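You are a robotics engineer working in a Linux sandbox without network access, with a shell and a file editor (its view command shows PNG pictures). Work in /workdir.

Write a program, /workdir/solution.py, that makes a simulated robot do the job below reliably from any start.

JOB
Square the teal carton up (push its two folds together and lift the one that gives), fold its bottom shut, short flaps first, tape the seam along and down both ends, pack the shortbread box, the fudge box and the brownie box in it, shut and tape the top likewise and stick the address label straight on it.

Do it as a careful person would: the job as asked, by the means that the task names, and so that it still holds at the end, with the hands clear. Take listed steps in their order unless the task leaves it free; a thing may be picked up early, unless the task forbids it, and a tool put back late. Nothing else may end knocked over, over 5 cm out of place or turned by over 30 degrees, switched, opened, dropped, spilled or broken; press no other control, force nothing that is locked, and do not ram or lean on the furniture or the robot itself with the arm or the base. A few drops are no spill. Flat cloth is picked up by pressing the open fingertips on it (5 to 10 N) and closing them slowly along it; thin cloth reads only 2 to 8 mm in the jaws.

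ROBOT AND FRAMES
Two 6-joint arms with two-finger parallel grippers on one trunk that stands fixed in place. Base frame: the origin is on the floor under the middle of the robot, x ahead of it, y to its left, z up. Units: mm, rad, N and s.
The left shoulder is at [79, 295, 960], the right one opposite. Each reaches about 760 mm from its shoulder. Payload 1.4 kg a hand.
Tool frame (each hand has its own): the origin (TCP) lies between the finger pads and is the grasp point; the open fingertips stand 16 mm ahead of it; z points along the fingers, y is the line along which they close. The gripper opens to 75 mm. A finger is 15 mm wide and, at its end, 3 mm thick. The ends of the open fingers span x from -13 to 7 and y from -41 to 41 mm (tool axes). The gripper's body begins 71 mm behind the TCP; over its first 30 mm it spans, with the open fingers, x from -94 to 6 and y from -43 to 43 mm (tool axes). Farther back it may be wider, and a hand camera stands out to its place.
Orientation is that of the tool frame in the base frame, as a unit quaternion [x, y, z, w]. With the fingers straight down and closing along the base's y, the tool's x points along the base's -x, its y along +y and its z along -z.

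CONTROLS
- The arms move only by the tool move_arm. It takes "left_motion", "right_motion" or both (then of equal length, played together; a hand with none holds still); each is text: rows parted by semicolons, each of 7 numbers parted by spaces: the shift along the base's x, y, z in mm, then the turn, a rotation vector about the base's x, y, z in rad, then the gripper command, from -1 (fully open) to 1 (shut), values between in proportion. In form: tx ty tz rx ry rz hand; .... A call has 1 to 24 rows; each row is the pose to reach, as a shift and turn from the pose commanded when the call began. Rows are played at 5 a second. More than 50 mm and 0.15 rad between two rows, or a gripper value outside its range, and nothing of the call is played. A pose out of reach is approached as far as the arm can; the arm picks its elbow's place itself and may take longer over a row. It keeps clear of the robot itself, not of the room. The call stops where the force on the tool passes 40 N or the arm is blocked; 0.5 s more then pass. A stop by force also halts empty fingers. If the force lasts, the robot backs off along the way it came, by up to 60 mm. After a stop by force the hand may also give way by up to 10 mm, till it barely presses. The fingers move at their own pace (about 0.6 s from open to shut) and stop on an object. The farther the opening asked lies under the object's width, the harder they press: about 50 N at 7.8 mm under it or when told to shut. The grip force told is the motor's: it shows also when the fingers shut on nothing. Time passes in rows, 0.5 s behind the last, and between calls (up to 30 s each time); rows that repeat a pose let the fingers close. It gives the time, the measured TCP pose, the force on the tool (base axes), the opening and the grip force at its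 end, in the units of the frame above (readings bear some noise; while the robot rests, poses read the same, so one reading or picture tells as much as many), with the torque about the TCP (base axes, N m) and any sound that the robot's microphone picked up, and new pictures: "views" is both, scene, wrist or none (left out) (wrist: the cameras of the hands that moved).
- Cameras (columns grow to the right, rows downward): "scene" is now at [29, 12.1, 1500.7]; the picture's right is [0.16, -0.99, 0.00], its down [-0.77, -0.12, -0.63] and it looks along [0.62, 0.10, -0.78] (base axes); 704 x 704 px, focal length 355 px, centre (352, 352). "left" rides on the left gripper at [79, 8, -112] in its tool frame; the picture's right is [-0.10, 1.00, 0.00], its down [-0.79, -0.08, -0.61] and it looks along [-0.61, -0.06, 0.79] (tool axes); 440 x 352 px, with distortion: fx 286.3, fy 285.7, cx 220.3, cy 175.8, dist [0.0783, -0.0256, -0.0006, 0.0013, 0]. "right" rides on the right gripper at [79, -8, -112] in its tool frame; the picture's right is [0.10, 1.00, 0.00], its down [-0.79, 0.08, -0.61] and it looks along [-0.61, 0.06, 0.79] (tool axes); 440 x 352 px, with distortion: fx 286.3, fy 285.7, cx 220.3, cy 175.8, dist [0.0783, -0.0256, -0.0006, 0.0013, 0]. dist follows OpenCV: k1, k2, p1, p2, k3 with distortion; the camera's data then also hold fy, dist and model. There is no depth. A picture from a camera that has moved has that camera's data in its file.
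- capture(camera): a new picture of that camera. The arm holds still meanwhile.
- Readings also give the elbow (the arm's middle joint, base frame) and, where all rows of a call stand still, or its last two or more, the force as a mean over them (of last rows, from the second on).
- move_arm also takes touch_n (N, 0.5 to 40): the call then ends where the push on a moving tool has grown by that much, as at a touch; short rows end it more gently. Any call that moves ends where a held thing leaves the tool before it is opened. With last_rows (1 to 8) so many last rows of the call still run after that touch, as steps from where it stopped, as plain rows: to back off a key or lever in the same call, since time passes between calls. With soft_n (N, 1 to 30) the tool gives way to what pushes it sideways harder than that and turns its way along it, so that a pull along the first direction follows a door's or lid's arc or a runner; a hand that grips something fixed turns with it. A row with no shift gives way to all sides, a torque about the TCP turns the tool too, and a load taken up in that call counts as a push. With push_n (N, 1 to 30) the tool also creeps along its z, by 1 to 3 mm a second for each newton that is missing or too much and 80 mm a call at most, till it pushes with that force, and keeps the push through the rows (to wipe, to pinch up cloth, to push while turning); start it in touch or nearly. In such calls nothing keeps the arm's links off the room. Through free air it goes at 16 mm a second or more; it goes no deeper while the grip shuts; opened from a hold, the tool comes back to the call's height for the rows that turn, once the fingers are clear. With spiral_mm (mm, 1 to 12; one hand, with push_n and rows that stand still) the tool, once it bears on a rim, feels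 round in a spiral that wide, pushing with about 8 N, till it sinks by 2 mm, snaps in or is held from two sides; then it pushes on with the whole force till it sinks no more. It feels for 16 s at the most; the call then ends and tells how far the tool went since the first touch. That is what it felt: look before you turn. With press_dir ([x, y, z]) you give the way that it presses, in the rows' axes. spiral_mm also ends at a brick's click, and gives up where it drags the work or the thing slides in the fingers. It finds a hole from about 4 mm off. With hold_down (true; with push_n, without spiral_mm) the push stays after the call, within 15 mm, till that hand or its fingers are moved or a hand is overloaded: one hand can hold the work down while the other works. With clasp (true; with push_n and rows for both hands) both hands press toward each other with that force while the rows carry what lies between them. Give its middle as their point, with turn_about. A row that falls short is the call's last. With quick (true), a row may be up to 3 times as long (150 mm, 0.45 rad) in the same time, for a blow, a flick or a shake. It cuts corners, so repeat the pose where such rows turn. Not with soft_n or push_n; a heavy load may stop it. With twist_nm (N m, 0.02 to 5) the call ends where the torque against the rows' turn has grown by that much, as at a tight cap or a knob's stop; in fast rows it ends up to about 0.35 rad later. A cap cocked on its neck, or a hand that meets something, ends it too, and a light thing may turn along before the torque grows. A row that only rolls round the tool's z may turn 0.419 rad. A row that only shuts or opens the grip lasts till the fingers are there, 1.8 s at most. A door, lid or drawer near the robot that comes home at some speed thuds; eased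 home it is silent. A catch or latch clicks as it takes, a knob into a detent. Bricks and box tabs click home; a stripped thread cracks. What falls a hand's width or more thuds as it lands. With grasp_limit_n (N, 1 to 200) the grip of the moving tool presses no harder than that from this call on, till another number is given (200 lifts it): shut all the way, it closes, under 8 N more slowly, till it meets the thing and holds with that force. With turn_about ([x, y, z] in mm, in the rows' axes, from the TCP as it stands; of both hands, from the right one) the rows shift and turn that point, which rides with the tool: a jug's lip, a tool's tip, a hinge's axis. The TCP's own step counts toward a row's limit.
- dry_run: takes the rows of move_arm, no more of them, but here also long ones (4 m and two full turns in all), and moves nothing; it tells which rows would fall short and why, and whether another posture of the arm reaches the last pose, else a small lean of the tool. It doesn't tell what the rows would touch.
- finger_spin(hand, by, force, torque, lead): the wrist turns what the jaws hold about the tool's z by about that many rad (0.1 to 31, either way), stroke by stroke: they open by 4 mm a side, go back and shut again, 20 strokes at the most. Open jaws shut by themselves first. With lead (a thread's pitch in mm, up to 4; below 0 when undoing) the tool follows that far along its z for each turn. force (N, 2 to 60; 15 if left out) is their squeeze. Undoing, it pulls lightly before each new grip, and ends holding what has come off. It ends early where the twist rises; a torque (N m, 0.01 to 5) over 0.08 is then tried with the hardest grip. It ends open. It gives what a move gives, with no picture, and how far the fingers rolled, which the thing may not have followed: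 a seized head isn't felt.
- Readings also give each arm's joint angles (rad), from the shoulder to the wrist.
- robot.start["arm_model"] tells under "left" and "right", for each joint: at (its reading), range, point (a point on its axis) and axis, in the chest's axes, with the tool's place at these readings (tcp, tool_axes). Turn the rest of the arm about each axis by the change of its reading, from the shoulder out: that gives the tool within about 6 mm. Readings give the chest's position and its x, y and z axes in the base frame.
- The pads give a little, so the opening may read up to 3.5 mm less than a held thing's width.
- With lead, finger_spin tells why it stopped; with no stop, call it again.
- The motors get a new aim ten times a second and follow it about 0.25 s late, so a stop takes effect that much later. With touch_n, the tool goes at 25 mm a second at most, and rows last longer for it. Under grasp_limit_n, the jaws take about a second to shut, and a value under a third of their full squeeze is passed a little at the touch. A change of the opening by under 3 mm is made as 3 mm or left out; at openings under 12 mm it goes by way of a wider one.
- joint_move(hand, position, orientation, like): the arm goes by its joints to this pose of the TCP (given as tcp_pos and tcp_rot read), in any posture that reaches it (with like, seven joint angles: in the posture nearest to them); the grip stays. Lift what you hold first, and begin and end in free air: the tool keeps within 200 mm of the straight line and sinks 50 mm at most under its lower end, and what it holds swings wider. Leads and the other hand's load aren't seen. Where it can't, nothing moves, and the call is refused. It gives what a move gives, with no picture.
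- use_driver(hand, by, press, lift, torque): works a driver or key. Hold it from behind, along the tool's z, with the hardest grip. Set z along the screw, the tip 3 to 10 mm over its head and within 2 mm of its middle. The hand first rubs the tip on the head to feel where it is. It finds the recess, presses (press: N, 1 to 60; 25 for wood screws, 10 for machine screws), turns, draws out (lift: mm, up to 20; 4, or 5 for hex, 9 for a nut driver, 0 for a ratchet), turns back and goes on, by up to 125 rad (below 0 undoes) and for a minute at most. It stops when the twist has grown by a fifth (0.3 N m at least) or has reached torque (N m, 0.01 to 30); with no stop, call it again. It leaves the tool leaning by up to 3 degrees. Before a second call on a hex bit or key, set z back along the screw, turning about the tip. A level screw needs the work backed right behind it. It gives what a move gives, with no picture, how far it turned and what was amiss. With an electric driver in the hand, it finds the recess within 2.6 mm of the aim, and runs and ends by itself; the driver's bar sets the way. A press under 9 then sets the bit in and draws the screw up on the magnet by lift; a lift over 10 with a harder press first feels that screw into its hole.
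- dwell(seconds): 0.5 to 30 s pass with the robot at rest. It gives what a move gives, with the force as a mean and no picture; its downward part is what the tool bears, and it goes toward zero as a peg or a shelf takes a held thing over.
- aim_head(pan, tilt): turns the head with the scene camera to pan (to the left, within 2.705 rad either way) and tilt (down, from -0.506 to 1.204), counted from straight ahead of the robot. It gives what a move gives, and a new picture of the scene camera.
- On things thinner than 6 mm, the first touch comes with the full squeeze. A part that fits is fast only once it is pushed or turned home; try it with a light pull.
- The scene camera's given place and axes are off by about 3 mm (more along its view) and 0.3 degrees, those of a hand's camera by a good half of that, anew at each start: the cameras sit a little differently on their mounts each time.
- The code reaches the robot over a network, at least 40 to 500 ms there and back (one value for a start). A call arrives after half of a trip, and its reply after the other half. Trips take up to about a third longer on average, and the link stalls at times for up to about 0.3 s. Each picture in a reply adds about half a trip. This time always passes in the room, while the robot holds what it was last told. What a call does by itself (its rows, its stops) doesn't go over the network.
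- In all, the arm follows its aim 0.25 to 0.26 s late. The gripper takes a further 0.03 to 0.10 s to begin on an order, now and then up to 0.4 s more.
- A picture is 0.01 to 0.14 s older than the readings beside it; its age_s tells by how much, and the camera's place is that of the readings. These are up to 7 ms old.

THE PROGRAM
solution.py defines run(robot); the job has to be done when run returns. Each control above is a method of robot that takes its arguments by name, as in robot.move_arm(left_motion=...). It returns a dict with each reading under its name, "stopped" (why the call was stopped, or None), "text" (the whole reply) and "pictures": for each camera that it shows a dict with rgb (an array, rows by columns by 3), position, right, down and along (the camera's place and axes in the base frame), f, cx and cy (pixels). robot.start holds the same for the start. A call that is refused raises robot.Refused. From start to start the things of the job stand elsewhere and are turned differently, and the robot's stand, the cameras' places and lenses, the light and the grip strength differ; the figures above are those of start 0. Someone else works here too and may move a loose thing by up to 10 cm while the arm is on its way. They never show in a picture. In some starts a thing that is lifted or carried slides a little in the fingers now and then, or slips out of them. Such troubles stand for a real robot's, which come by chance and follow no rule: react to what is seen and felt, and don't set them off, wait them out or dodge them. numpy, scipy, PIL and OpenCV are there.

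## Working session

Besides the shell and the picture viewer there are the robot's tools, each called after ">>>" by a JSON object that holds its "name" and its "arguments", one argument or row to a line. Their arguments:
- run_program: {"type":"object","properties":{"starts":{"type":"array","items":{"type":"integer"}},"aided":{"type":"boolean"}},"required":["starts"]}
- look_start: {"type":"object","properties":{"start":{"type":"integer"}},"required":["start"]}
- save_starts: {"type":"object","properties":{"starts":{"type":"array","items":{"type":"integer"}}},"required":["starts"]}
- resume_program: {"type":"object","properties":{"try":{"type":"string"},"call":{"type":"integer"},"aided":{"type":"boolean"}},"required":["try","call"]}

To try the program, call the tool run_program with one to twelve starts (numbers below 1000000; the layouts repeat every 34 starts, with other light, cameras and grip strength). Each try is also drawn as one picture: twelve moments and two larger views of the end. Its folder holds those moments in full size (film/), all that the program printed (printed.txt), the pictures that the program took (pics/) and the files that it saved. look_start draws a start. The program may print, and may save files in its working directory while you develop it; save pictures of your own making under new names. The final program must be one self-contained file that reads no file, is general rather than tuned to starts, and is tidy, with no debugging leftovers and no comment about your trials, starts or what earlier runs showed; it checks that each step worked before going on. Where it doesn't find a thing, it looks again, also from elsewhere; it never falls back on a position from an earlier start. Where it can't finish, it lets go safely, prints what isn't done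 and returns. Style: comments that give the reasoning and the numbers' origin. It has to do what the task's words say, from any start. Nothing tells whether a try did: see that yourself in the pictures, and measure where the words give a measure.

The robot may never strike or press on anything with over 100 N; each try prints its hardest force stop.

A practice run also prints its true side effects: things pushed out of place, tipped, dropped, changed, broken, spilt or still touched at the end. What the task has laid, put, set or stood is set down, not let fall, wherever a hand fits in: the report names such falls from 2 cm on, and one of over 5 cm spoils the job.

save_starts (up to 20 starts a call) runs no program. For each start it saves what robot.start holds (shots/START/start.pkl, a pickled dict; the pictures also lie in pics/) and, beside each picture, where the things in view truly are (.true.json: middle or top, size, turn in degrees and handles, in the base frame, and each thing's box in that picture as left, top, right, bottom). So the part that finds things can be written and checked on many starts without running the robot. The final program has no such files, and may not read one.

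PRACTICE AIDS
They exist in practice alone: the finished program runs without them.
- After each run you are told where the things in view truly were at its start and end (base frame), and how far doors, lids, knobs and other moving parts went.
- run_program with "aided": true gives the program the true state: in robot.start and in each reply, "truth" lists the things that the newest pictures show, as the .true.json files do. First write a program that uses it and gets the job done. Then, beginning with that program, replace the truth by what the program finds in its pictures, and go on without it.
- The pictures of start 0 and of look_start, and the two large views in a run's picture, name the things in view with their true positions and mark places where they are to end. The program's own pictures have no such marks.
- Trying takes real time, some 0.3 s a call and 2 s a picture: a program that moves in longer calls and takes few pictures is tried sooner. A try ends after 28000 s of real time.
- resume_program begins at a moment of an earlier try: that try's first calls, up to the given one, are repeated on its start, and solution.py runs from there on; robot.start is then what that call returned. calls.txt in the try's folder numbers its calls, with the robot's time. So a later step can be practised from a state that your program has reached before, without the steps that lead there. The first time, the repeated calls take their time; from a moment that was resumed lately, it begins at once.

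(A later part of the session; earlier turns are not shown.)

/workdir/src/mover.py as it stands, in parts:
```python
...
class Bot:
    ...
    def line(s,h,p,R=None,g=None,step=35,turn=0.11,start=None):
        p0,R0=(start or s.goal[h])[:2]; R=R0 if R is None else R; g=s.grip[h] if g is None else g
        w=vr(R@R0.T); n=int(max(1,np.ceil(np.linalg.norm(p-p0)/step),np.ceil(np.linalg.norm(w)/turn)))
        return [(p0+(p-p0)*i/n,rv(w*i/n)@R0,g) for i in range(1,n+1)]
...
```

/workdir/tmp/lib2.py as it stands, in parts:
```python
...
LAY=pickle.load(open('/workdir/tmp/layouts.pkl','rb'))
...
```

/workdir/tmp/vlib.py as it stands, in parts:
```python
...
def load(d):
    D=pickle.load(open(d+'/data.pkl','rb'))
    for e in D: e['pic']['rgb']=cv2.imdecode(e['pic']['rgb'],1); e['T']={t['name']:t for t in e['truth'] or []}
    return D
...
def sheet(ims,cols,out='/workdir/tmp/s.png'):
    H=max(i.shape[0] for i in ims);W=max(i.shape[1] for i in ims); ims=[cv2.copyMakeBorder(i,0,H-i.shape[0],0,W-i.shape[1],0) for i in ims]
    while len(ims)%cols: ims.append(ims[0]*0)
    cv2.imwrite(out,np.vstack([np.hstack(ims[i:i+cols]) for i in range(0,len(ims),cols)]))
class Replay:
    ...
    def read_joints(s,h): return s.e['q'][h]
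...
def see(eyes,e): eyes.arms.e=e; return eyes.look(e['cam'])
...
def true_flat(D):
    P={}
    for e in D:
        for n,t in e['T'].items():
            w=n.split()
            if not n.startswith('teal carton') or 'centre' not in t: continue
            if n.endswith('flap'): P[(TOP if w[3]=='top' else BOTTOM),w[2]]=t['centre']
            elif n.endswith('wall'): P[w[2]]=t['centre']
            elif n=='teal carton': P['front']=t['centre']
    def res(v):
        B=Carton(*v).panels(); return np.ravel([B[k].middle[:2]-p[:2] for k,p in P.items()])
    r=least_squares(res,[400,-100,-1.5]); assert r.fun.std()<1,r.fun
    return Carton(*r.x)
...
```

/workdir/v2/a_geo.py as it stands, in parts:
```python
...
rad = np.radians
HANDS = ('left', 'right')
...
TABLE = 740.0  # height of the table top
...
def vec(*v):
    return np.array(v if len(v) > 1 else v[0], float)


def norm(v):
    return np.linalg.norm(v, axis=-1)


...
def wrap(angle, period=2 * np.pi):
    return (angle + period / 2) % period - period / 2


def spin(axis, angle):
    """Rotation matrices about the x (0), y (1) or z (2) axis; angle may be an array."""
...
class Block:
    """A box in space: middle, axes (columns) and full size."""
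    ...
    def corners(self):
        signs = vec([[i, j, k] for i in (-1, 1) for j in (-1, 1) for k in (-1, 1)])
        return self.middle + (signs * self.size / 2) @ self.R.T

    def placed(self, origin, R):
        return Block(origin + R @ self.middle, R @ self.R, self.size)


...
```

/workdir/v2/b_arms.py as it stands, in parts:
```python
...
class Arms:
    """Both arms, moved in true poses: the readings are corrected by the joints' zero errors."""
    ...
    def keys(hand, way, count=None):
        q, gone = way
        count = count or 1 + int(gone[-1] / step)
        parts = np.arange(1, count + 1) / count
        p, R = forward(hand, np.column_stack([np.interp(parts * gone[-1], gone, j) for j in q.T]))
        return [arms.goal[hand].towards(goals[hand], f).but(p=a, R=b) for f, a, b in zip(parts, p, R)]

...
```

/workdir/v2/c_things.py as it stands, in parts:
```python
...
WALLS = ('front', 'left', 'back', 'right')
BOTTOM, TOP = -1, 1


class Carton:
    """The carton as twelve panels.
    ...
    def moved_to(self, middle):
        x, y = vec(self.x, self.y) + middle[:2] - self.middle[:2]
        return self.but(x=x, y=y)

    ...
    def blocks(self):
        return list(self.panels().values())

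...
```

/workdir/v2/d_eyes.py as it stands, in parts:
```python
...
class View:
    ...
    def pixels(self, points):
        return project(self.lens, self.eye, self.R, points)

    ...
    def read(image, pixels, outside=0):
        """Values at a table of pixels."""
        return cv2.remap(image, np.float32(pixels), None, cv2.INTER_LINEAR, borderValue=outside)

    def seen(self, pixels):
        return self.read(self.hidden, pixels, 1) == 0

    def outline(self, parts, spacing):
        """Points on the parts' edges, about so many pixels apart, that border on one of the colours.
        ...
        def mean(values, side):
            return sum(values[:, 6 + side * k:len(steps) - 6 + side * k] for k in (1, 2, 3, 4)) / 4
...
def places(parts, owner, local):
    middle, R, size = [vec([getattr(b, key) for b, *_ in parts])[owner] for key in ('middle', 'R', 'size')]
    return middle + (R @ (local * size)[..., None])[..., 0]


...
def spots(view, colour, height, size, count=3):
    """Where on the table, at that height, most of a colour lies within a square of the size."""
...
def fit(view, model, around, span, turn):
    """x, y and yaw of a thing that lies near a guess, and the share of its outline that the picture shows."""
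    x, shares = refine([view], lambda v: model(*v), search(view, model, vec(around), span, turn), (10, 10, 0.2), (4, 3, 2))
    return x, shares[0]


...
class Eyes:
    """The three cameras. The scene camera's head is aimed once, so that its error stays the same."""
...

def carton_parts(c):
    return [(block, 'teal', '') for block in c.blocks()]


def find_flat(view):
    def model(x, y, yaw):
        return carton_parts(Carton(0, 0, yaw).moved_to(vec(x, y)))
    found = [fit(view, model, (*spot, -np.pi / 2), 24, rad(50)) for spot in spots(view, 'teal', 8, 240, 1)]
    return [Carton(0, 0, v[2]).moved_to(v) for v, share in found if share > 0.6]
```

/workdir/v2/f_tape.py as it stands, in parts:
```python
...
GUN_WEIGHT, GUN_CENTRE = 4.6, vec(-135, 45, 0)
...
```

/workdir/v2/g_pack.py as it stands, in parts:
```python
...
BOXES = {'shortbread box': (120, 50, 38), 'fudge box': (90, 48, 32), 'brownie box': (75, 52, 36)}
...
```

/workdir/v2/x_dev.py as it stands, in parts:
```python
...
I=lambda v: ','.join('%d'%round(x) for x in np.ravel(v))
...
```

View /workdir/tmp/s.png

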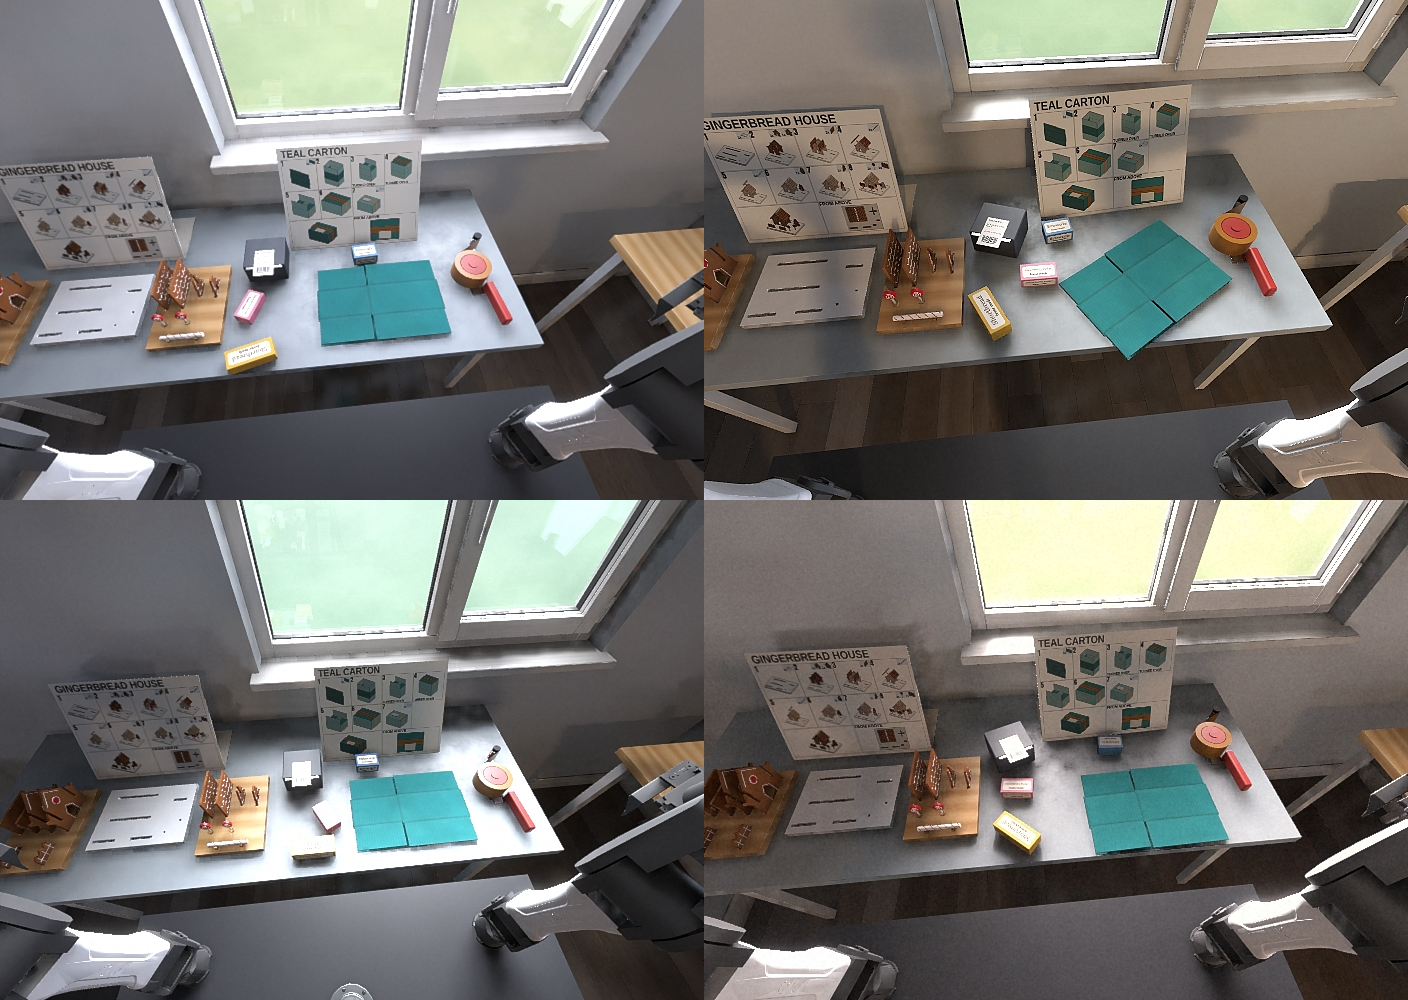

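```bash
cd /workdir; cat > tmp/v1.py <<'E'
exec(open('/workdir/tmp/vlib.py').read())
ims=[]
for d in ['075_start24','075_start39','075_start48','075_start65']:
    D=load('runs/'+d)
    E=[e for e in D if e['tag'] not in('cal','first','last')]
    if len(E)>4: E=[E[0],E[1],E[3],E[4]]
    ims+=[e['pic']['rgb'][40:270,50:390,::-1].copy() for e in E]
sheet(ims,4)
E
python3 tmp/v1.py
```

```text
(no output)
```

View /workdir/tmp/s.png

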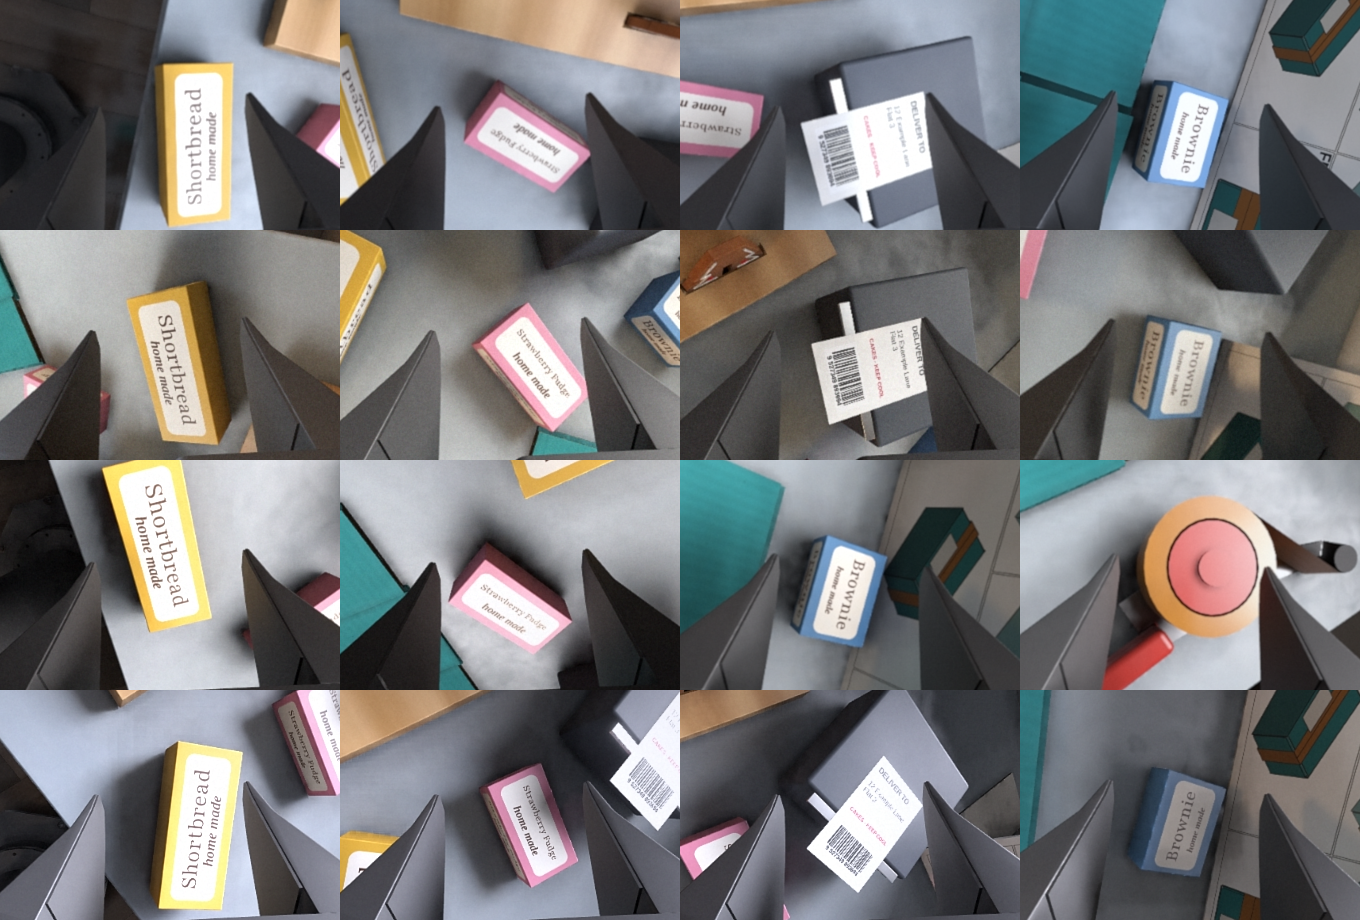

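```bash
cd /workdir; cat v2/g_pack.py | head -40; cat v2/f_tape.py; python3 - <<'E'
import pickle
s=pickle.load(open('shots/5/start.pkl','rb')); print(s.keys()); print({k:v for k,v in s['pictures']['scene'].items() if k!='rgb'})
E
ls shots/5/pics; ls shots | wc -l
```

```text
# ----------------------------------------------------------------- packing

BOXES = {'shortbread box': (120, 50, 38), 'fudge box': (90, 48, 32), 'brownie box': (75, 52, 36)}
SLOTS = {'shortbread box': (28, 39, rad(14)), 'fudge box': (47, -24, 0), 'brownie box': (52, -24, 0)}
GRIP_DEPTH = 14.0  # fingertips under a box's top: any deeper and the wrist would come between the flaps


def box_key(box, way, along, pitch, width=0.0, depth=None):
    """The jaws across a box, so far from its middle; way says toward which end the camera points."""
    ahead, up = way * box.R[:, 0], box.R[:, 2]
    R = axes(ahead * np.sin(pitch) - up * np.cos(pitch), x=ahead)
    return Key(box.middle + along * ahead + (box.size[2] / 2 - (depth or box.size[2] - 13)) * up, R, width)


def box_held(box, key):
    """Balls that cover a box in the hand."""
    points = [box.at(x, y, 0) for x in np.linspace(-1, 1, 4) * (box.size[0] / 2 - 12) for y in (-12, 12)]
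    return np.column_stack([(points - key.p) @ key.R, np.full(8, box.size[2] / 2)])


def slot(c, name, end):
    """A box's place in the carton. All lie flat, since the short flaps are bent down to 38 mm over the floor.

    The fingers thicken by 16 degrees, so the first box is leant to get it near the far wall.
    """
    along, across, lean = SLOTS[name]
    length, size = c.R[:, 0], vec(BOXES[name])
    middle = c.middle + end * along * length + across * cross(Z, length)
    middle[2] = TABLE + 2 * CARD + size[2] / 2 + 25 * lean + 1
    return Block(middle, spin(2, c.yaw) @ spin(0, lean), size)


def pack_keys(c, name, end, out, pitch):
    """Down between the flaps, the fingertips so far out from the carton's middle toward the camera's side."""
    place, length, width = slot(c, name, end), c.R[:, 0], cross(Z, c.R[:, 0])
    key = pack_grip(place, name, end, out, pitch, 0)
    lengthwise, across = [((c.middle - place.middle) @ a) * a for a in (length, width)]
    entry = from_vector(rad(16) * length) @ spin(2, c.yaw) @ place.R.T @ key.R  # the wrist can't point straight down so high


# ------------------------------------------------------------------ taping
# The gun's own axes: x from handle to nose, y toward the side with the roll, z off the table
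# when it lies there; the origin is the middle of its roller.

ROLLER = 12.0
GUN_WEIGHT, GUN_CENTRE = 4.6, vec(-135, 45, 0)
GUN_BALLS = vec([[x, 29, 0, 19] for x in (-280, -250, -220, -190)] + [[0, 0, z, 13] for z in (-17, 17)] + [[-40, 22, 0, 30]]
                + [[-113 + 25 * np.cos(a), 58 + 25 * np.sin(a), 0, 38] for a in rad(np.arange(0, 360, 60))])


def gun_grip(lean, way, along):
    """Fingertips and tool axes, in the gun's axes, for a grip on its handle; way 1 has the camera toward the nose."""
    return vec(along - 235, 29, -17), axes(vec(np.sin(lean), 0, -np.cos(lean)), x=way * X)


WORK_GRIP = gun_grip(rad(10), 1, 52)


def gun_key(roller, G, force=ZERO, grip=None):
    grip = grip or WORK_GRIP
    p, R = roller + G @ grip[0], G @ grip[1]
    return Key(p, R, 0, force, cross(roller - p, force) / 1000, GUN_WEIGHT, (GUN_CENTRE - grip[0]) @ grip[1])


def gun_held(grip=WORK_GRIP):
    return np.column_stack([(GUN_BALLS[:, :3] - grip[0]) @ grip[1], GUN_BALLS[:, 3]])


def gun_axes(ahead, pitch):
    """The gun standing on its roller; at a pitch over a right angle its handle leans ahead."""
    nose, side = ahead * np.cos(pitch) - Z * np.sin(pitch), cross(Z, ahead)
    return np.column_stack([nose, cross(side, nose), side])


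def lid(c):
    """The middle of the seam on a standing carton whose upper flaps are shut."""
    return c.middle + (RIM['long'] + CARD / 2) * Z


def roller_at(c, gone):
    """The roller's middle, and the way it presses, so far along the tape from the middle of the seam."""
    ahead, half, bend = -c.R[:, 0], LONG / 2 + CARD, ROLLER * np.pi / 2
    over = max(abs(gone) - half, 0)
    turn = min(over, bend) / ROLLER
    out = Z * np.cos(turn) + np.sign(gone) * ahead * np.sin(turn)
    return lid(c) + ahead * np.clip(gone, -half, half) + ROLLER * out - max(over - bend, 0) * Z, -out


def tape_key(c, gone, pitch, press, off=0.0):
    roller, inward = roller_at(c, gone)
    return gun_key(roller - off * inward, gun_axes(-c.R[:, 0], pitch), press * inward)


def seam_key(c, along, dip, turn=0.0, angle=np.pi / 2, press=14.0):
    """The left hand's fingertips, one on each long flap 60 mm from its crease, so far from the middle of the seam."""
    z = heading(c.yaw + turn, dip)
    p = lid(c) - along * c.R[:, 0] + (60 * np.cos(angle) + 7 * np.cos(dip)) * Z
    width = min(75, SHORT + CARD - 120 * np.sin(angle))
    return Key(p, axes(z, y=cross(Z, c.R[:, 0])), width, -press * np.sin(angle) * Z)


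def steady_key(c, v):
    """The left hand presses on the far flap, clear of the gun."""
    along, aside, turn, dip, roll = v
    z = heading(c.yaw + turn, dip)
    R = axes(z, y=cross(Z, z)) @ spin(2, roll)
    return Key(lid(c) - along * c.R[:, 0] + aside * cross(Z, c.R[:, 0]) + R @ (np.clip(3 * R[2], -1, 1) * (7, 3, 0)), R, 0, -13 * Z)


def plan_steady(c, things, last=rad(130)):
    keys, gun = [tape_key(c, g, p, 4) for g, p in ((0, rad(100)), (108, last), (180, last))], gun_held()
    body = [c.body()]

    def margins(_, v):
        key = steady_key(c, v)
        hand = arm_balls('left', solve('left', [key])[0], np.zeros(1))[0]
        gap = min((cdist(k.p + gun[:, :3] @ k.R.T, hand) - RADII - gun[:, 3:]).min() for k in keys)
        return np.r_[rate({'left': [key] * 3, 'right': keys}, things, lambda i: body, 25), gap]
    v, margin = best_of(margins, [(None, [70, 55, -0.55, 0.55, roll], [20, 40, -1.2, 0.45, -2], [80, 58, 0.3, 1.3, 2]) for roll in (-1.3, -0.5, 0.3)], 150)[1:]
    return steady_key(c, v), margin, v
dict_keys(['stopped', 'text', 'clock', 'left_tcp_pos', 'left_tcp_rot', 'left_force', 'left_ft_torque', 'left_grip_width', 'left_finger_force', 'left_joint angles', 'left_elbow', 'right_tcp_pos', 'right_tcp_rot', 'right_force', 'right_ft_torque', 'right_grip_width', 'right_finger_force', 'right_joint angles', 'right_elbow', 'chest position', 'chest axes', 'head pan, tilt', 'pictures', 'arm_model'])
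{'position': array([  31.4,  -16.6, 1505.3]), 'right': array([-0.2092, -0.9779,  0.    ]), 'down': array([-0.7222,  0.1545, -0.6742]), 'along': array([ 0.6592, -0.141 , -0.7386]), 'f': 302.2, 'cx': 352.0, 'cy': 352.0, 'age_s': 0.043}
000_left.json
000_left.png
000_left.true.json
000_right.json
000_right.png
000_right.true.json
000_scene.json
000_scene.png
000_scene.true.json
34
```

```bash
cd /workdir; for r in 060 061 064 067 069 070 072 073; do echo $r $(ls runs/${r}_start24/pics | grep png | sed 's/.png//' | tr '\n' ' '); done; cat v2/y1.py | sed -n 60,130p
```

```text
060 070_scene 077_scene 082_scene 088_scene 093_scene 098_scene 101_scene 104_scene 107_scene 110_scene 112_scene 114_scene 116_scene 122_scene 127_scene 134_scene 139_scene 140_scene 149_scene 154_scene 160_scene 161_scene 162_left 179_scene 198_scene 201_scene 207_scene 208_scene
061 169_left 186_scene 205_scene 208_scene 214_scene 220_scene 223_scene 225_scene 228_scene 232_scene 233_scene
064 219_scene 222_scene 224_scene 226_scene 228_scene 230_scene 232_scene 235_scene 238_scene 239_scene
067 241_scene 242_scene 248_scene 259_scene 268_scene 269_scene
069 261_scene 273_scene 283_right 288_scene 297_scene 310_right 314_scene 325_right 330_scene 331_scene
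070 332_scene 333_scene 338_scene 342_scene 347_scene 351_scene 355_scene 358_scene 361_scene 364_scene 367_scene 370_scene 373_scene 376_scene 379_scene 382_scene 386_scene 388_scene 391_scene 396_scene 400_scene 405_scene 409_scene 410_scene 411_scene 416_scene 422_scene 423_scene 424_left 440_scene 458_scene 461_scene 466_scene 474_scene 475_scene
072 484_scene 488_right 489_left 491_right 493_right 495_right 497_right 499_right 500_left 501_scene
073 492_right 495_scene 497_scene 498_left 500_scene 502_scene 504_scene 506_scene 508_scene 510_scene 511_left 513_scene 515_scene 516_left 518_scene 519_left 520_scene
    arms.move(step=8,**{h:k[10:] for h,k in K.items()})
    return to
def fold_short(arms,c,things):
    v,m=plan_short(c,things); print('short',I(m),v)
    travel(arms,things+c.blocks(),**{h:short_key(c,h,0,0,v) for h in HANDS})
    push={h:SHORT_NM*1000/LEVER for h in HANDS}; aim={h:rad(42) for h in HANDS}
    arms.move(step=10,**{h:[short_key(c,h,rad(24),0,v),short_key(c,h,aim[h],0.8*push[h],v)] for h in HANDS})
    for i in range(16):
        now={h:short_angle(c,h,arms.pose(h)[0]) for h in HANDS}; mean=sum(now.values())/2
        print(I(np.degrees(list(now.values()))),'%.1f %.1f'%tuple(push.values()),end=' '); report(arms,'')
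        if min(now.values())>OVERBENT-rad(6): break
        if mean<rad(60): now={h:mean for h in HANDS}
        for h in HANDS:
            push[h]=np.clip(push[h]+4*(aim[h]-now[h])*(i>0),2,9); aim[h]=min(now[h]+rad(16),OVERBENT)
        arms.move(step=10,**{h:short_key(c,h,aim[h],push[h],v) for h in HANDS})
    arms.wait(8); report(arms,'dwelt')
    arms.move(step=20,**{h:[short_key(c,h,rad(a),0,v) for a in (125,100,70)]+[short_key(c,h,rad(70),0,v).but(70*Z)] for h in HANDS}); report(arms,'off')
def bend(arms,c,wall,things):
    h,K,m,v=plan_bend(c,wall,things); print('bend',wall,h,I(m),v)
    travel(arms,things+c.blocks(),**{h:K[0]}); arms.move(step=15,**{h:K[1:3]+K[2:3]*4},options=dict(grasp_limit_n=45)); print(arms.opening(h),end=' ')
    arms.move(step=12,**{h:K[3:8]}); report(arms,'bent'); arms.wait(4 if wall in HANDS else 9)
    arms.move(step=15,**{h:[K[8],K[9],K[9],K[10]]}); c=folded(c,[wall],0.58*v[2]); park(arms,things+c.blocks(),[h]); c=true_carton(report(arms,'off'),c)
    return c
def true_gun(T):
    t=T['red tape gun']; G=spin(2,rad(t['yaw'])); return vec(t['handles'][0])+G@vec(235,-29,0),G
def pivot_gun(arms,roller,G,angle,things):
    P,T=gun_grip(0,-1,40); k=Key(roller+G@P+3*Z,G@T,48)
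    travel(arms,things,right=k.but(70*Z)); arms.move(right=k,step=15); arms.jaws('right',0,grasp_limit_n=200)
    m=roller+G@GUN_CENTRE
    arms.move(step=20,right=[Key(m+spin(2,a)@(k.p-m),spin(2,a)@k.R) for a in np.linspace(0,angle,13)[1:]]); arms.jaws('right',48)
    arms.move(right=arms.goal['right'].but(110*Z))
    return m+spin(2,angle)@(roller-m),spin(2,angle)@G
def lift_gun(arms,roller,G,things):
    k=gun_key(roller,G); free=k.but(width=48,weight=0)
    travel(arms,things,right=free.but(80*Z)); arms.move(right=free,step=15); arms.jaws('right',0); print('gun grip',arms.opening('right'))
    arms.move(right=[k.but(weight=2.5),k.but(10*Z),k.but(20*Z),k.but(100*Z)],step=18)
def gun_now(arms):
    p,R=arms.pose('right'); G=R@WORK_GRIP[1].T; return p-G@WORK_GRIP[0],G
def gshow(arms,c,tag):
    r,G=gun_now(arms); k=arms.goal['right']; G0=k.R@WORK_GRIP[1].T; F=axes(Z,x=-c.R[:,0])
    print('%s roller %s err %s %s'%(tag,I((r-lid(c))@F),I((r-k.p+G0@WORK_GRIP[0])@F),I(np.degrees(to_vector(G@G0.T))@F)),end=' ')
    T=report(arms,''); t=T.get('red tape gun')
    if t and 'handles' in t: print('     handle %s ctr %s'%(I((vec(t['handles'][0])-r)@G+(235,-29,0)),I((vec(t['centre'])-r)@G+(141,-46,0))))
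    for n,t in T.items():
        if ('tape' in n or 'strip' in n) and n!='red tape gun': print('   ',{k:v for k,v in t.items() if k not in('box','foot_top_z')})
    return T
def heard(arms): return ' '.join(l[7:] for l in arms.reading['text'].splitlines() if l.startswith('heard'))
def gstep(arms,c,g,p,f,o=0,step=8,**kw):
    arms.move(right=tape_key(c,g,rad(p),f,o),step=step,**kw); r,G=gun_now(arms); F=axes(Z,x=-c.R[:,0])
    print('%d/%d/%.1f: %s [%s]'%(g,p,f,I((r-lid(c))@F),heard(arms)),end='  ')
def gkey(c,x,z,p,fx=0,fz=0,y=0):
    s=-c.R[:,0]; return gun_key(lid(c)+x*s+z*Z+y*cross(Z,s),gun_axes(s,rad(p)),fx*s+fz*Z)
def gs(arms,c,*a,step=8,**kw):
    arms.move(right=gkey(c,*a),step=step,**kw); r,G=gun_now(arms); F=axes(Z,x=-c.R[:,0])
    print('%s: %s p%.0f [%s]'%('/'.join('%g'%v for v in a),I((r-lid(c))@F),np.degrees(np.arctan2(-G[2,0],G[:,0]@F[:,0])),heard(arms)),end=' | ')
def drag(arms,c,to,things):
    h,K,m,v=plan_drag(c,to,things); print('drag',h,I(m),v)
    travel(arms,things+c.blocks(),**{h:K[0]}); arms.move(step=15,**{h:K[1:3]+K[2:3]*4},options=dict(grasp_limit_n=45)); print(arms.opening(h),end=' ')
    arms.move(step=12,**{h:K[3:9]}); arms.move(step=15,**{h:[K[9],K[9],K[10]]}); park(arms,things+to.blocks(),[h]); c=true_carton(report(arms,'off'),to); tell(c)
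    return c
def get_gun(arms,c,things):
    for i in range(3):
        try:
            lift_gun(arms,*true_gun(report(arms,err=False)),things+c.blocks()); return
        except Trouble as e:
            print('retry',e,I(arms.pose('right')[0])); k=arms.goal['right'].but(width=48); arms.move(right=[k,k,k.but(60*Z)]); park(arms,things,['right'])
def true_grip(arms,T):
    global WORK_GRIP
    t=T['red tape gun']; r,G=gun_now(arms); h=(vec(t['handles'][0])-r)@G+(235,-29,0); m=(vec(t['centre'])-r)@G+(141,-46,0)
    up=np.degrees(np.arccos(G[2,2])); a=rad(t['tilt']-up)*np.sign(-G[2,0]); print('in hand',I(h),I(m),t['tilt'],'%.1f'%up)
    Q=spin(1,a); o=vec(-141,46,0)+m-Q@vec(-141,46,0); return Q.T@(WORK_GRIP[0]-o),Q.T@WORK_GRIP[1]
```

```bash
cd /workdir; cat > tmp/v1.py <<'E'
exec(open('/workdir/tmp/vlib.py').read())
ims=[]
for d in ['075_start24','075_start39','075_start48','075_start65']:
    D=load('runs/'+d)
    for e in D:
        if e['tag']=='red tape gun': ims.append(cv2.resize(e['pic']['rgb'][:280,:,::-1].copy(),None,fx=1.5,fy=1.5,interpolation=cv2.INTER_CUBIC))
for d in ['074_start24','074_start45','074_start9']:
    D=load('runs/'+d)
    for e in D:
        if e['tag']=='red tape gun': ims.append(cv2.resize(e['pic']['rgb'][:280,:,::-1].copy(),None,fx=1.5,fy=1.5,interpolation=cv2.INTER_CUBIC))
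import glob
print(len(ims),glob.glob('runs/0[2-5]*/pics/*right.png')[-30:])
sheet(ims[:4],2)
E
python3 tmp/v1.py
```

```text
3 ['runs/032_start24/pics/000_right.png', 'runs/024_start24/pics/011_right.png', 'runs/024_start24/pics/000_right.png', 'runs/024_start24/pics/008_right.png', 'runs/035_start24/pics/000_right.png', 'runs/036_start24/pics/000_right.png', 'runs/021_start24/pics/000_right.png', 'runs/028_start24/pics/000_right.png', 'runs/022_start24/pics/000_right.png', 'runs/022_start24/pics/007_right.png', 'runs/022_start24/pics/010_right.png', 'runs/039_start24/pics/000_right.png', 'runs/040_start24/pics/000_right.png', 'runs/023_start24/pics/000_right.png', 'runs/041_start24/pics/000_right.png', 'runs/033_start24/pics/000_right.png', 'runs/020_start24/pics/000_right.png', 'runs/031_start24/pics/000_right.png', 'runs/034_start24/pics/000_right.png', 'runs/038_start24/pics/000_right.png', 'runs/037_start24/pics/000_right.png', 'runs/025_start24/pics/011_right.png', 'runs/025_start24/pics/000_right.png', 'runs/025_start24/pics/008_right.png']
```

View /workdir/tmp/s.png

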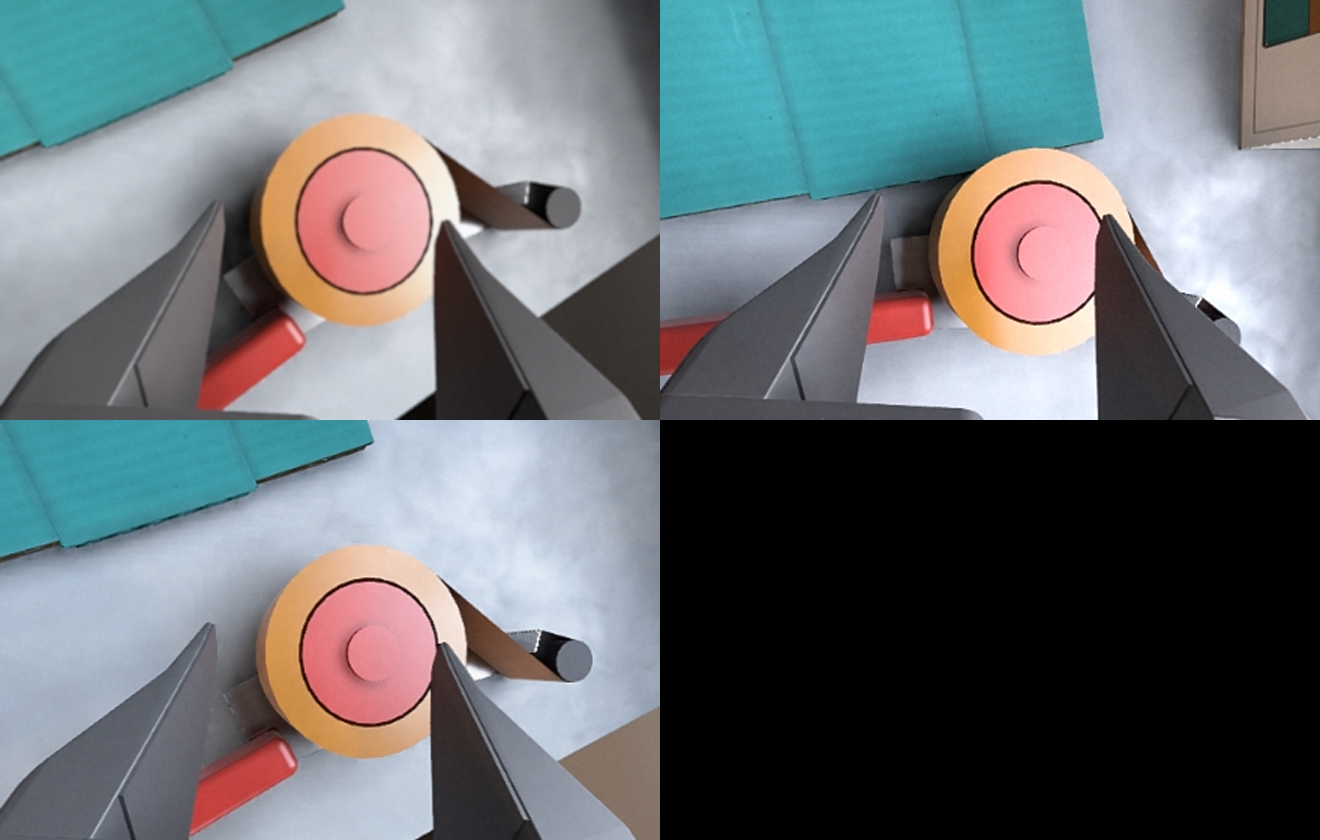

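```bash
cd /workdir; cat > tmp/v1.py <<'E'
exec(open('/workdir/tmp/vlib.py').read())
import collections
print(collections.Counter(k for n in LAY for k in LAY[n] if not k.startswith('teal')).most_common(30))
for k in LAY[5]:
    if not k.startswith('teal carton '): print(k,LAY[5][k].get('centre'),LAY[5][k].get('size'),LAY[5][k].get('yaw'))
# rectified table views
ims=[]
for d in ['075_start24','075_start39','075_start48','075_start65']:
    D=load('runs/'+d); eyes=Eyes(Replay()); v=see(eyes,D[0])
    x,y=np.meshgrid(np.arange(950,150,-2.0),np.arange(600,-800,-2.0),indexing='ij')
    im=cv2.remap(np.uint8(np.clip(v.rgb,0,255)),np.float32(v.pixels(np.stack([x,y,0*x+740],-1))),None,cv2.INTER_LINEAR)[...,::-1].copy()
    for g in range(200,950,100): cv2.line(im,(0,(950-g)//2),(15,(950-g)//2),(0,0,255)); cv2.putText(im,str(g),(16,(950-g)//2+4),0,0.4,(0,0,255))
    for g in range(-700,600,100): cv2.line(im,((600-g)//2,385),((600-g)//2,400),(0,0,255)); cv2.putText(im,str(g),((600-g)//2-15,380),0,0.35,(0,0,255))
    ims.append(im)
sheet(ims,2)
E
python3 tmp/v1.py
```

```text
[('shortbread box', 34), ('fudge box', 34), ('brownie box', 34), ('address label', 34), ('swirl lollipop', 34), ('peppermint stick', 30), ('biscuit holder', 12), ('gingerbread roof', 11), ('red-dotted tree biscuit', 9), ('green-dotted tree biscuit', 8), ('label feeder', 7), ('grooved board', 2), ('red tape gun', 2)]
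teal carton [470.0, -224.0, 742.0] [210.0, 101.0, 4.0] -59.0
shortbread box [450.0, 98.0, 759.0] [120.0, 50.0, 38.0] 26.0
fudge box [550.0, -24.0, 756.0] [90.0, 48.0, 32.0] -90.0
brownie box [689.0, -85.0, 758.0] [75.0, 52.0, 36.0] -82.0
address label [649.0, 80.0, 815.0] [56.0, 90.0, 0.0] -110.0
peppermint stick [451.0, 258.0, 772.0] [12.0, 12.0, 110.0] 0.0
swirl lollipop [498.0, 318.0, 779.0] [28.0, 10.0, 66.0] -90.0
red-dotted tree biscuit [605.0, 192.0, 779.0] [60.0, 6.0, 66.0] 0.0
biscuit holder [560.0, 258.0, 755.0] [190.0, 260.0, 31.0] -90.0
green-dotted tree biscuit [605.0, 236.0, 783.0] [60.0, 6.0, 75.0] 0.0
```

View /workdir/tmp/s.png

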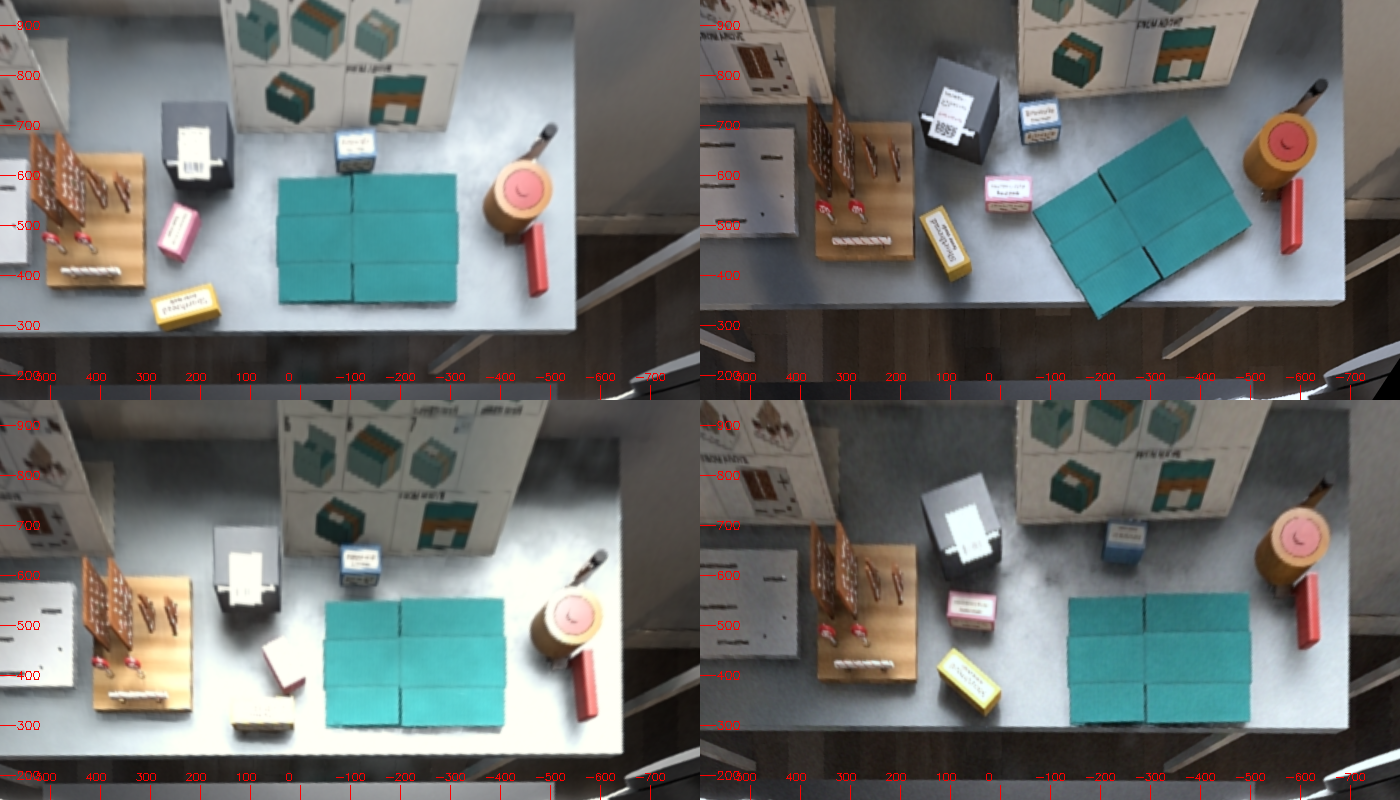

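```bash
cd /workdir; python3 - <<'E'
s=open('v2/d_eyes.py').read()
i=s.index('def carton_parts(c):')
s=s[:i]+'''def carton_parts(c):
    return [(block, 'teal', '') for block in c.blocks()]


def flat_at(x, y, yaw):
    return Carton(0, 0, yaw).moved_to(vec(x, y))


def box_at(name, x, y, yaw):
    return Block((x, y, TABLE + BOXES[name][2] / 2), spin(2, yaw), BOXES[name])


def disc(middle, radius, height, *colours):
    """A wheel about z, as six spokes."""
    return [(Block(middle, spin(2, a), (1.97 * radius, 0.53 * radius, height)), *colours) for a in np.arange(6) * np.pi / 6]


GUN_PARTS = [(Block((-235, 29, 0), np.eye(3), (120, 22, 32)), 'red', 'red')] + disc((-113, 58, 2), 36, 50, 'red', 'red') + disc((-113, 58, 0), 55, 48, 'tan', '')


def gun_parts(roller, G):
    return [(block.placed(roller, G), *colours) for block, *colours in GUN_PARTS]


def gun_at(x, y, yaw):
    """The roller and axes of the gun lying with its middle at x, y."""
    return vec(x, y, TABLE + 29) - spin(2, yaw) @ GUN_CENTRE, spin(2, yaw)


def label_at(x, y, yaw):
    return Block((x, y, TABLE + 75), spin(2, yaw), LABEL)


def tray_at(x, y, yaw):
    return Block((x, y, TABLE + 8), spin(2, yaw), (260, 190, 16))


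LABEL = (90, 56, 0.3)
# What is looked for on the table: its model, its colour with the height and width at which that lies, and how it may be turned.
LOOKS = {'carton': (lambda *v: carton_parts(flat_at(*v)), 'teal', 8, 240, -np.pi / 2, rad(50)),
         'gun': (lambda *v: gun_parts(*gun_at(*v)), 'red', 50, 120, 0, np.pi / 2),
         'label': (lambda *v: [(label_at(*v), 'white', '')], 'white', 75, 60, 0, rad(40)),
         'tray': (lambda *v: [(tray_at(*v), 'tan', 'tan')], 'tan', 16, 200, 0, rad(10))}
for box, paint in zip(BOXES, ('yellow', 'pink', 'blue')):
    LOOKS[box] = (lambda *v, box=box, paint=paint: [(box_at(box, *v), paint, paint)], paint, 25, 80, 0, np.pi / 2)


def find(view, name):
    model, colour, height, size, yaw, turn = LOOKS[name]
    found = [fit(view, model, (*spot, yaw), 30, turn) for spot in spots(view, colour, height, size)]
    return max(found, key=lambda f: f[1], default=(None, 0))
'''
open('v2/d_eyes.py','w').write(s)
s=open('v2/g_pack.py').read()
l="BOXES = {'shortbread box': (120, 50, 38), 'fudge box': (90, 48, 32), 'brownie box': (75, 52, 36)}\n"
open('v2/g_pack.py','w').write(s.replace(l,''))
s=open('v2/f_tape.py').read()
l="GUN_WEIGHT, GUN_CENTRE = 4.6, vec(-135, 45, 0)\n"
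open('v2/f_tape.py','w').write(s.replace(l,''))
s=open('v2/c_things.py').read()
s=s.replace("BOTTOM, TOP = -1, 1\n","BOTTOM, TOP = -1, 1\nBOXES = {'shortbread box': (120, 50, 38), 'fudge box': (90, 48, 32), 'brownie box': (75, 52, 36)}\n"+l)
open('v2/c_things.py','w').write(s)
E
cat >> tmp/vlib.py <<'E'
def find_flat(view): return [flat_at(*find(view,'carton')[0])]
def shot(n):
    s=pickle.load(open('/workdir/shots/%d/start.pkl'%n,'rb')); a=Arms.__new__(Arms); a.reading=s
    e=dict(tag='start',cam='scene',pic=s['pictures']['scene'],q={h:a.read_joints(h) for h in HANDS},w={h:75 for h in HANDS},T=LAY[n%34]); return e
def true_xy(T,name):
    if name in BOXES and name in T: return vec(*T[name]['centre'][:2],rad(T[name]['yaw'])),np.pi
    if name=='label' and 'address label' in T: t=T['address label']; return vec(*t['centre'][:2],rad(t['yaw']+90)),2*np.pi
    if name=='gun' and 'red tape gun' in T: t=T['red tape gun']; G=spin(2,rad(t['yaw'])); return vec(*(vec(t['centre'])+G@(GUN_CENTRE-vec(-141,46,0)))[:2],rad(t['yaw'])),2*np.pi
    if name=='tray' and 'swirl lollipop' in T: p=T['swirl lollipop']['centre']; return vec(p[0]+62,p[1]-60,0),np.pi
    return None,None
RUNS=['075_start24','075_start39','075_start48','075_start65','074_start24','074_start45','074_start9']
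E
cat > tmp/v1.py <<'E'
exec(open('/workdir/tmp/vlib.py').read())
# measured colours in the things' own pixels
for name in list(BOXES)+['gun']:
  out=[]
  for d in RUNS:
    D=load('runs/'+d); eyes=Eyes(Replay())
    for e in D:
        if e['tag'] in('first',name,'red tape gun' if name=='gun' else name):
            T={}
            for f in D[:D.index(e)+1] if 0 else D: 
                T.update(f['T'])
                if f is e: break
            x,_=true_xy(T,name)
            if x is None: continue
            v=see(eyes,e); 
            if e['cam']!='scene': continue
            parts=LOOKS[name][0](*x); o,l,outw,col=v.outline(parts,3); P=v.pixels(places(parts,o,l)-1.3*outw)
            for cname in set(col):
                rgb=v.rgb[tuple(np.int32(P[col==cname][:,::-1]+.5).T)]; r,g,b=rgb.T; a,u=r-(g+b)/2,.866*(g-b); s=np.hypot(a,u)/(rgb.mean(1)+15)
                out.append('%s h%s s%s'%(cname[:1],I(np.percentile((np.degrees(np.arctan2(u,a))+60)%360-60,[25,50,75])),I(100*np.percentile(s,[25,50,75]))))
  print(name,' | '.join(out))
E
python3 tmp/v1.py; cat > tmp/v2.py <<'E'
exec(open('/workdir/tmp/vlib.py').read())
import sys
names=sys.argv[1:] or list(LOOKS)
E=[]
for d in RUNS:
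    D=load('runs/'+d); T={}
    for e in D[::-1]: T.update(e['T'])
    D[0]['T']=T; E.append((d[-2:],D[0]))
E+=[(str(n),shot(n)) for n in range(34)]
V=[(n,see(Eyes(Replay()),e),e['T']) for n,e in E]
for name in names:
    name={'s':'shortbread box','f':'fudge box','b':'brownie box'}.get(name,name)
    if name=='carton': continue
    t=time.time(); errs=[]; bad=[]; sh=[]
    for n,v,T in V:
        x0,per=true_xy(T,name)
        if x0 is None: continue
        x,s=find(v,name); hid=1-v.seen(v.pixels(np.vstack([b.corners() for b,*_ in LOOKS[name][0](*x0)]))[None]).mean()
        e=vec(99,99,99) if x is None else vec(*(x-x0)[:2],np.degrees(wrap(x[2]-x0[2],per)))
        if norm(e[:2])>14 or abs(e[2])>8: bad.append('%s:%s s%d h%d'%(n,I(e),100*s,100*hid))
        else: errs.append(e); sh.append(s)
    print(name,'%.2fs'%((time.time()-t)/len(V)),len(errs),np.mean(errs,0),np.std(errs,0),I(100*np.sort(sh)[:8]),'\n   BAD',' '.join(bad))
E
python3 tmp/v2.py
```

```text
shortbread box y h40,46,199 s5,44,81 | y h42,43,206 s7,27,40 | y h38,46,59 s5,12,21 | y h36,41,66 s27,34,43 | y h40,46,199 s5,44,81 | y h41,60,72 s22,30,50 | y h40,46,51 s13,20,30
fudge box p h-22,-20,-11 s7,25,39 | p h-35,12,219 s11,15,18 | p h26,48,61 s4,4,6 | p h-14,-11,16 s13,18,21 | p h-22,-20,-11 s7,25,39 | p h211,234,256 s7,8,9 | p h-28,-22,-11 s16,21,31
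brownie box b h182,209,211 s7,15,20 | b h211,214,216 s6,8,20 | b h150,206,209 s8,17,23 | b h205,208,211 s12,20,35 | b h182,209,211 s7,15,20 | b h201,214,217 s7,14,26 | b h32,211,214 s13,17,23
gun r h2,9,25 s7,22,54 | t h48,54,57 s5,8,14 | r h-17,-4,8 s8,15,49 | t h45,77,124 s6,7,11 | r h-6,-4,-2 s46,55,70 | t h24,26,27 s31,40,55
gun 0.49s 8 [ 4.68  3.7  -0.09] [4.18 4.14 0.61] 46,58,70,72,73,73,74,78 
   BAD 45:-92,3,-3 s13 h0
label 0.09s 17 [-2.13  0.09  0.23] [5.74 3.99 0.5 ] 75,85,85,85,85,85,85,85 
   BAD 48:-183,70,0 s34 h0 45:-244,-628,-12 s25 h0 1:-60,-312,21 s21 h75 2:-161,-128,34 s46 h100 4:-297,-508,0 s51 h100 5:26,-164,22 s26 h100 7:-103,-109,-2 s40 h25 9:-199,-93,-5 s44 h100 10:-120,350,-3 s57 h0 11:-202,-102,-37 s35 h0 13:-272,-107,1 s35 h100 15:-122,-86,4 s70 h100 17:-217,44,13 s30 h100 20:-239,-8,21 s42 h100 21:-280,-86,-45 s45 h100 23:-140,-164,-17 s40 h75 24:-113,-125,-3 s40 h75 25:-207,-50,-3 s25 h75 26:-244,-59,6 s46 h100 28:-246,-75,0 s55 h75 29:-105,-154,-8 s50 h50 30:-313,-59,-1 s55 h0 32:-274,-120,-6 s45 h75 33:-6,-488,8 s34 h75
tray 0.10s 5 [2.05 3.59 0.63] [2.56 4.19 0.55] 84,84,92,94,100 
   BAD 24:-4,57,1 s62 h0 48:-2,63,0 s78 h0 24:-4,57,1 s62 h0 45:-1,63,1 s81 h0 t9:-1,59,0 s79 h0 1:-353,13,0 s26 h50 2:0,62,0 s100 h50 3:-3,58,0 s67 h0 4:5,102,-1 s75 h37 5:-50,65,-12 s8 h87 6:3,59,1 s68 h0 8:3,58,0 s82 h0 9:0,60,1 s78 h37 10:-1,60,1 s74 h0 11:2,63,1 s80 h0 12:4,64,0 s84 h0 13:5,67,-1 s100 h75 14:4,63,0 s87 h0 15:-302,-54,5 s1 h75 16:4,63,1 s80 h0 17:-1,64,0 s100 h75 18:-1,65,1 s82 h0 19:4,72,1 s82 h0 20:-4,52,-3 s60 h25 21:-3,58,1 s95 h50 22:11,63,0 s81 h0 23:-60,52,-10 s7 h87 24:-2,56,1 s75 h25 25:4,74,1 s58 h50 26:-1,56,0 s75 h100 27:6,63,0 s82 h0 28:5,55,1 s100 h50 29:6,59,1 s82 h50 30:2,66,0 s70 h0 31:-5,62,0 s82 h0 33:-2,68,1 s91 h50
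shortbread box 0.21s 31 [ 0.07 -0.85  0.23] [4.44 3.91 1.54] 38,43,62,65,68,71,71,75 
   BAD 48:194,172,-90 s50 h0 45:41,94,18 s33 h0 1:-34,30,87 s41 h0 5:-3,45,2 s33 h50 13:16,129,55 s33 h25 16:205,224,-14 s45 h0 20:104,-509,57 s46 h12 23:19,-3,1 s53 h37 27:205,216,-12 s45 h0 30:48,238,81 s37 h0
fudge box 0.15s 32 [-0.23  0.18  0.17] [4.6  3.6  2.01] 33,40,42,45,50,50,58,58 
   BAD 39:18,9,-1 s50 h0 45:139,-485,-89 s44 h0 1:-10,-8,-76 s31 h37 4:99,99,99 s0 h87 9:71,-671,-61 s50 h62 13:-19,31,-82 s16 h50 21:-20,-8,35 s33 h50 28:-26,2,49 s16 h62 32:36,-14,76 s41 h75
brownie box 0.14s 20 [1.57 0.65 0.37] [4.93 4.25 2.88] 46,50,55,60,61,61,61,61 
   BAD 24:10,-3,8 s38 h0 48:3,3,11 s56 h0 24:10,-3,8 s38 h0 t9:-327,321,39 s26 h0 5:-7,64,-7 s22 h0 6:-114,218,-1 s30 h25 9:-325,301,-49 s30 h0 12:-91,185,82 s41 h0 15:-318,105,-78 s6 h0 16:18,-117,-10 s8 h0 17:-302,-235,36 s0 h37 18:16,6,0 s50 h0 20:-283,216,85 s22 h0 22:-319,465,17 s0 h0 25:-324,106,79 s30 h0 26:-330,-227,-19 s0 h75 27:25,-2,10 s44 h0 28:27,-8,0 s61 h0 29:-11,2,-81 s50 h50 30:99,99,99 s0 h0 32:24,-1,-1 s50 h0
```

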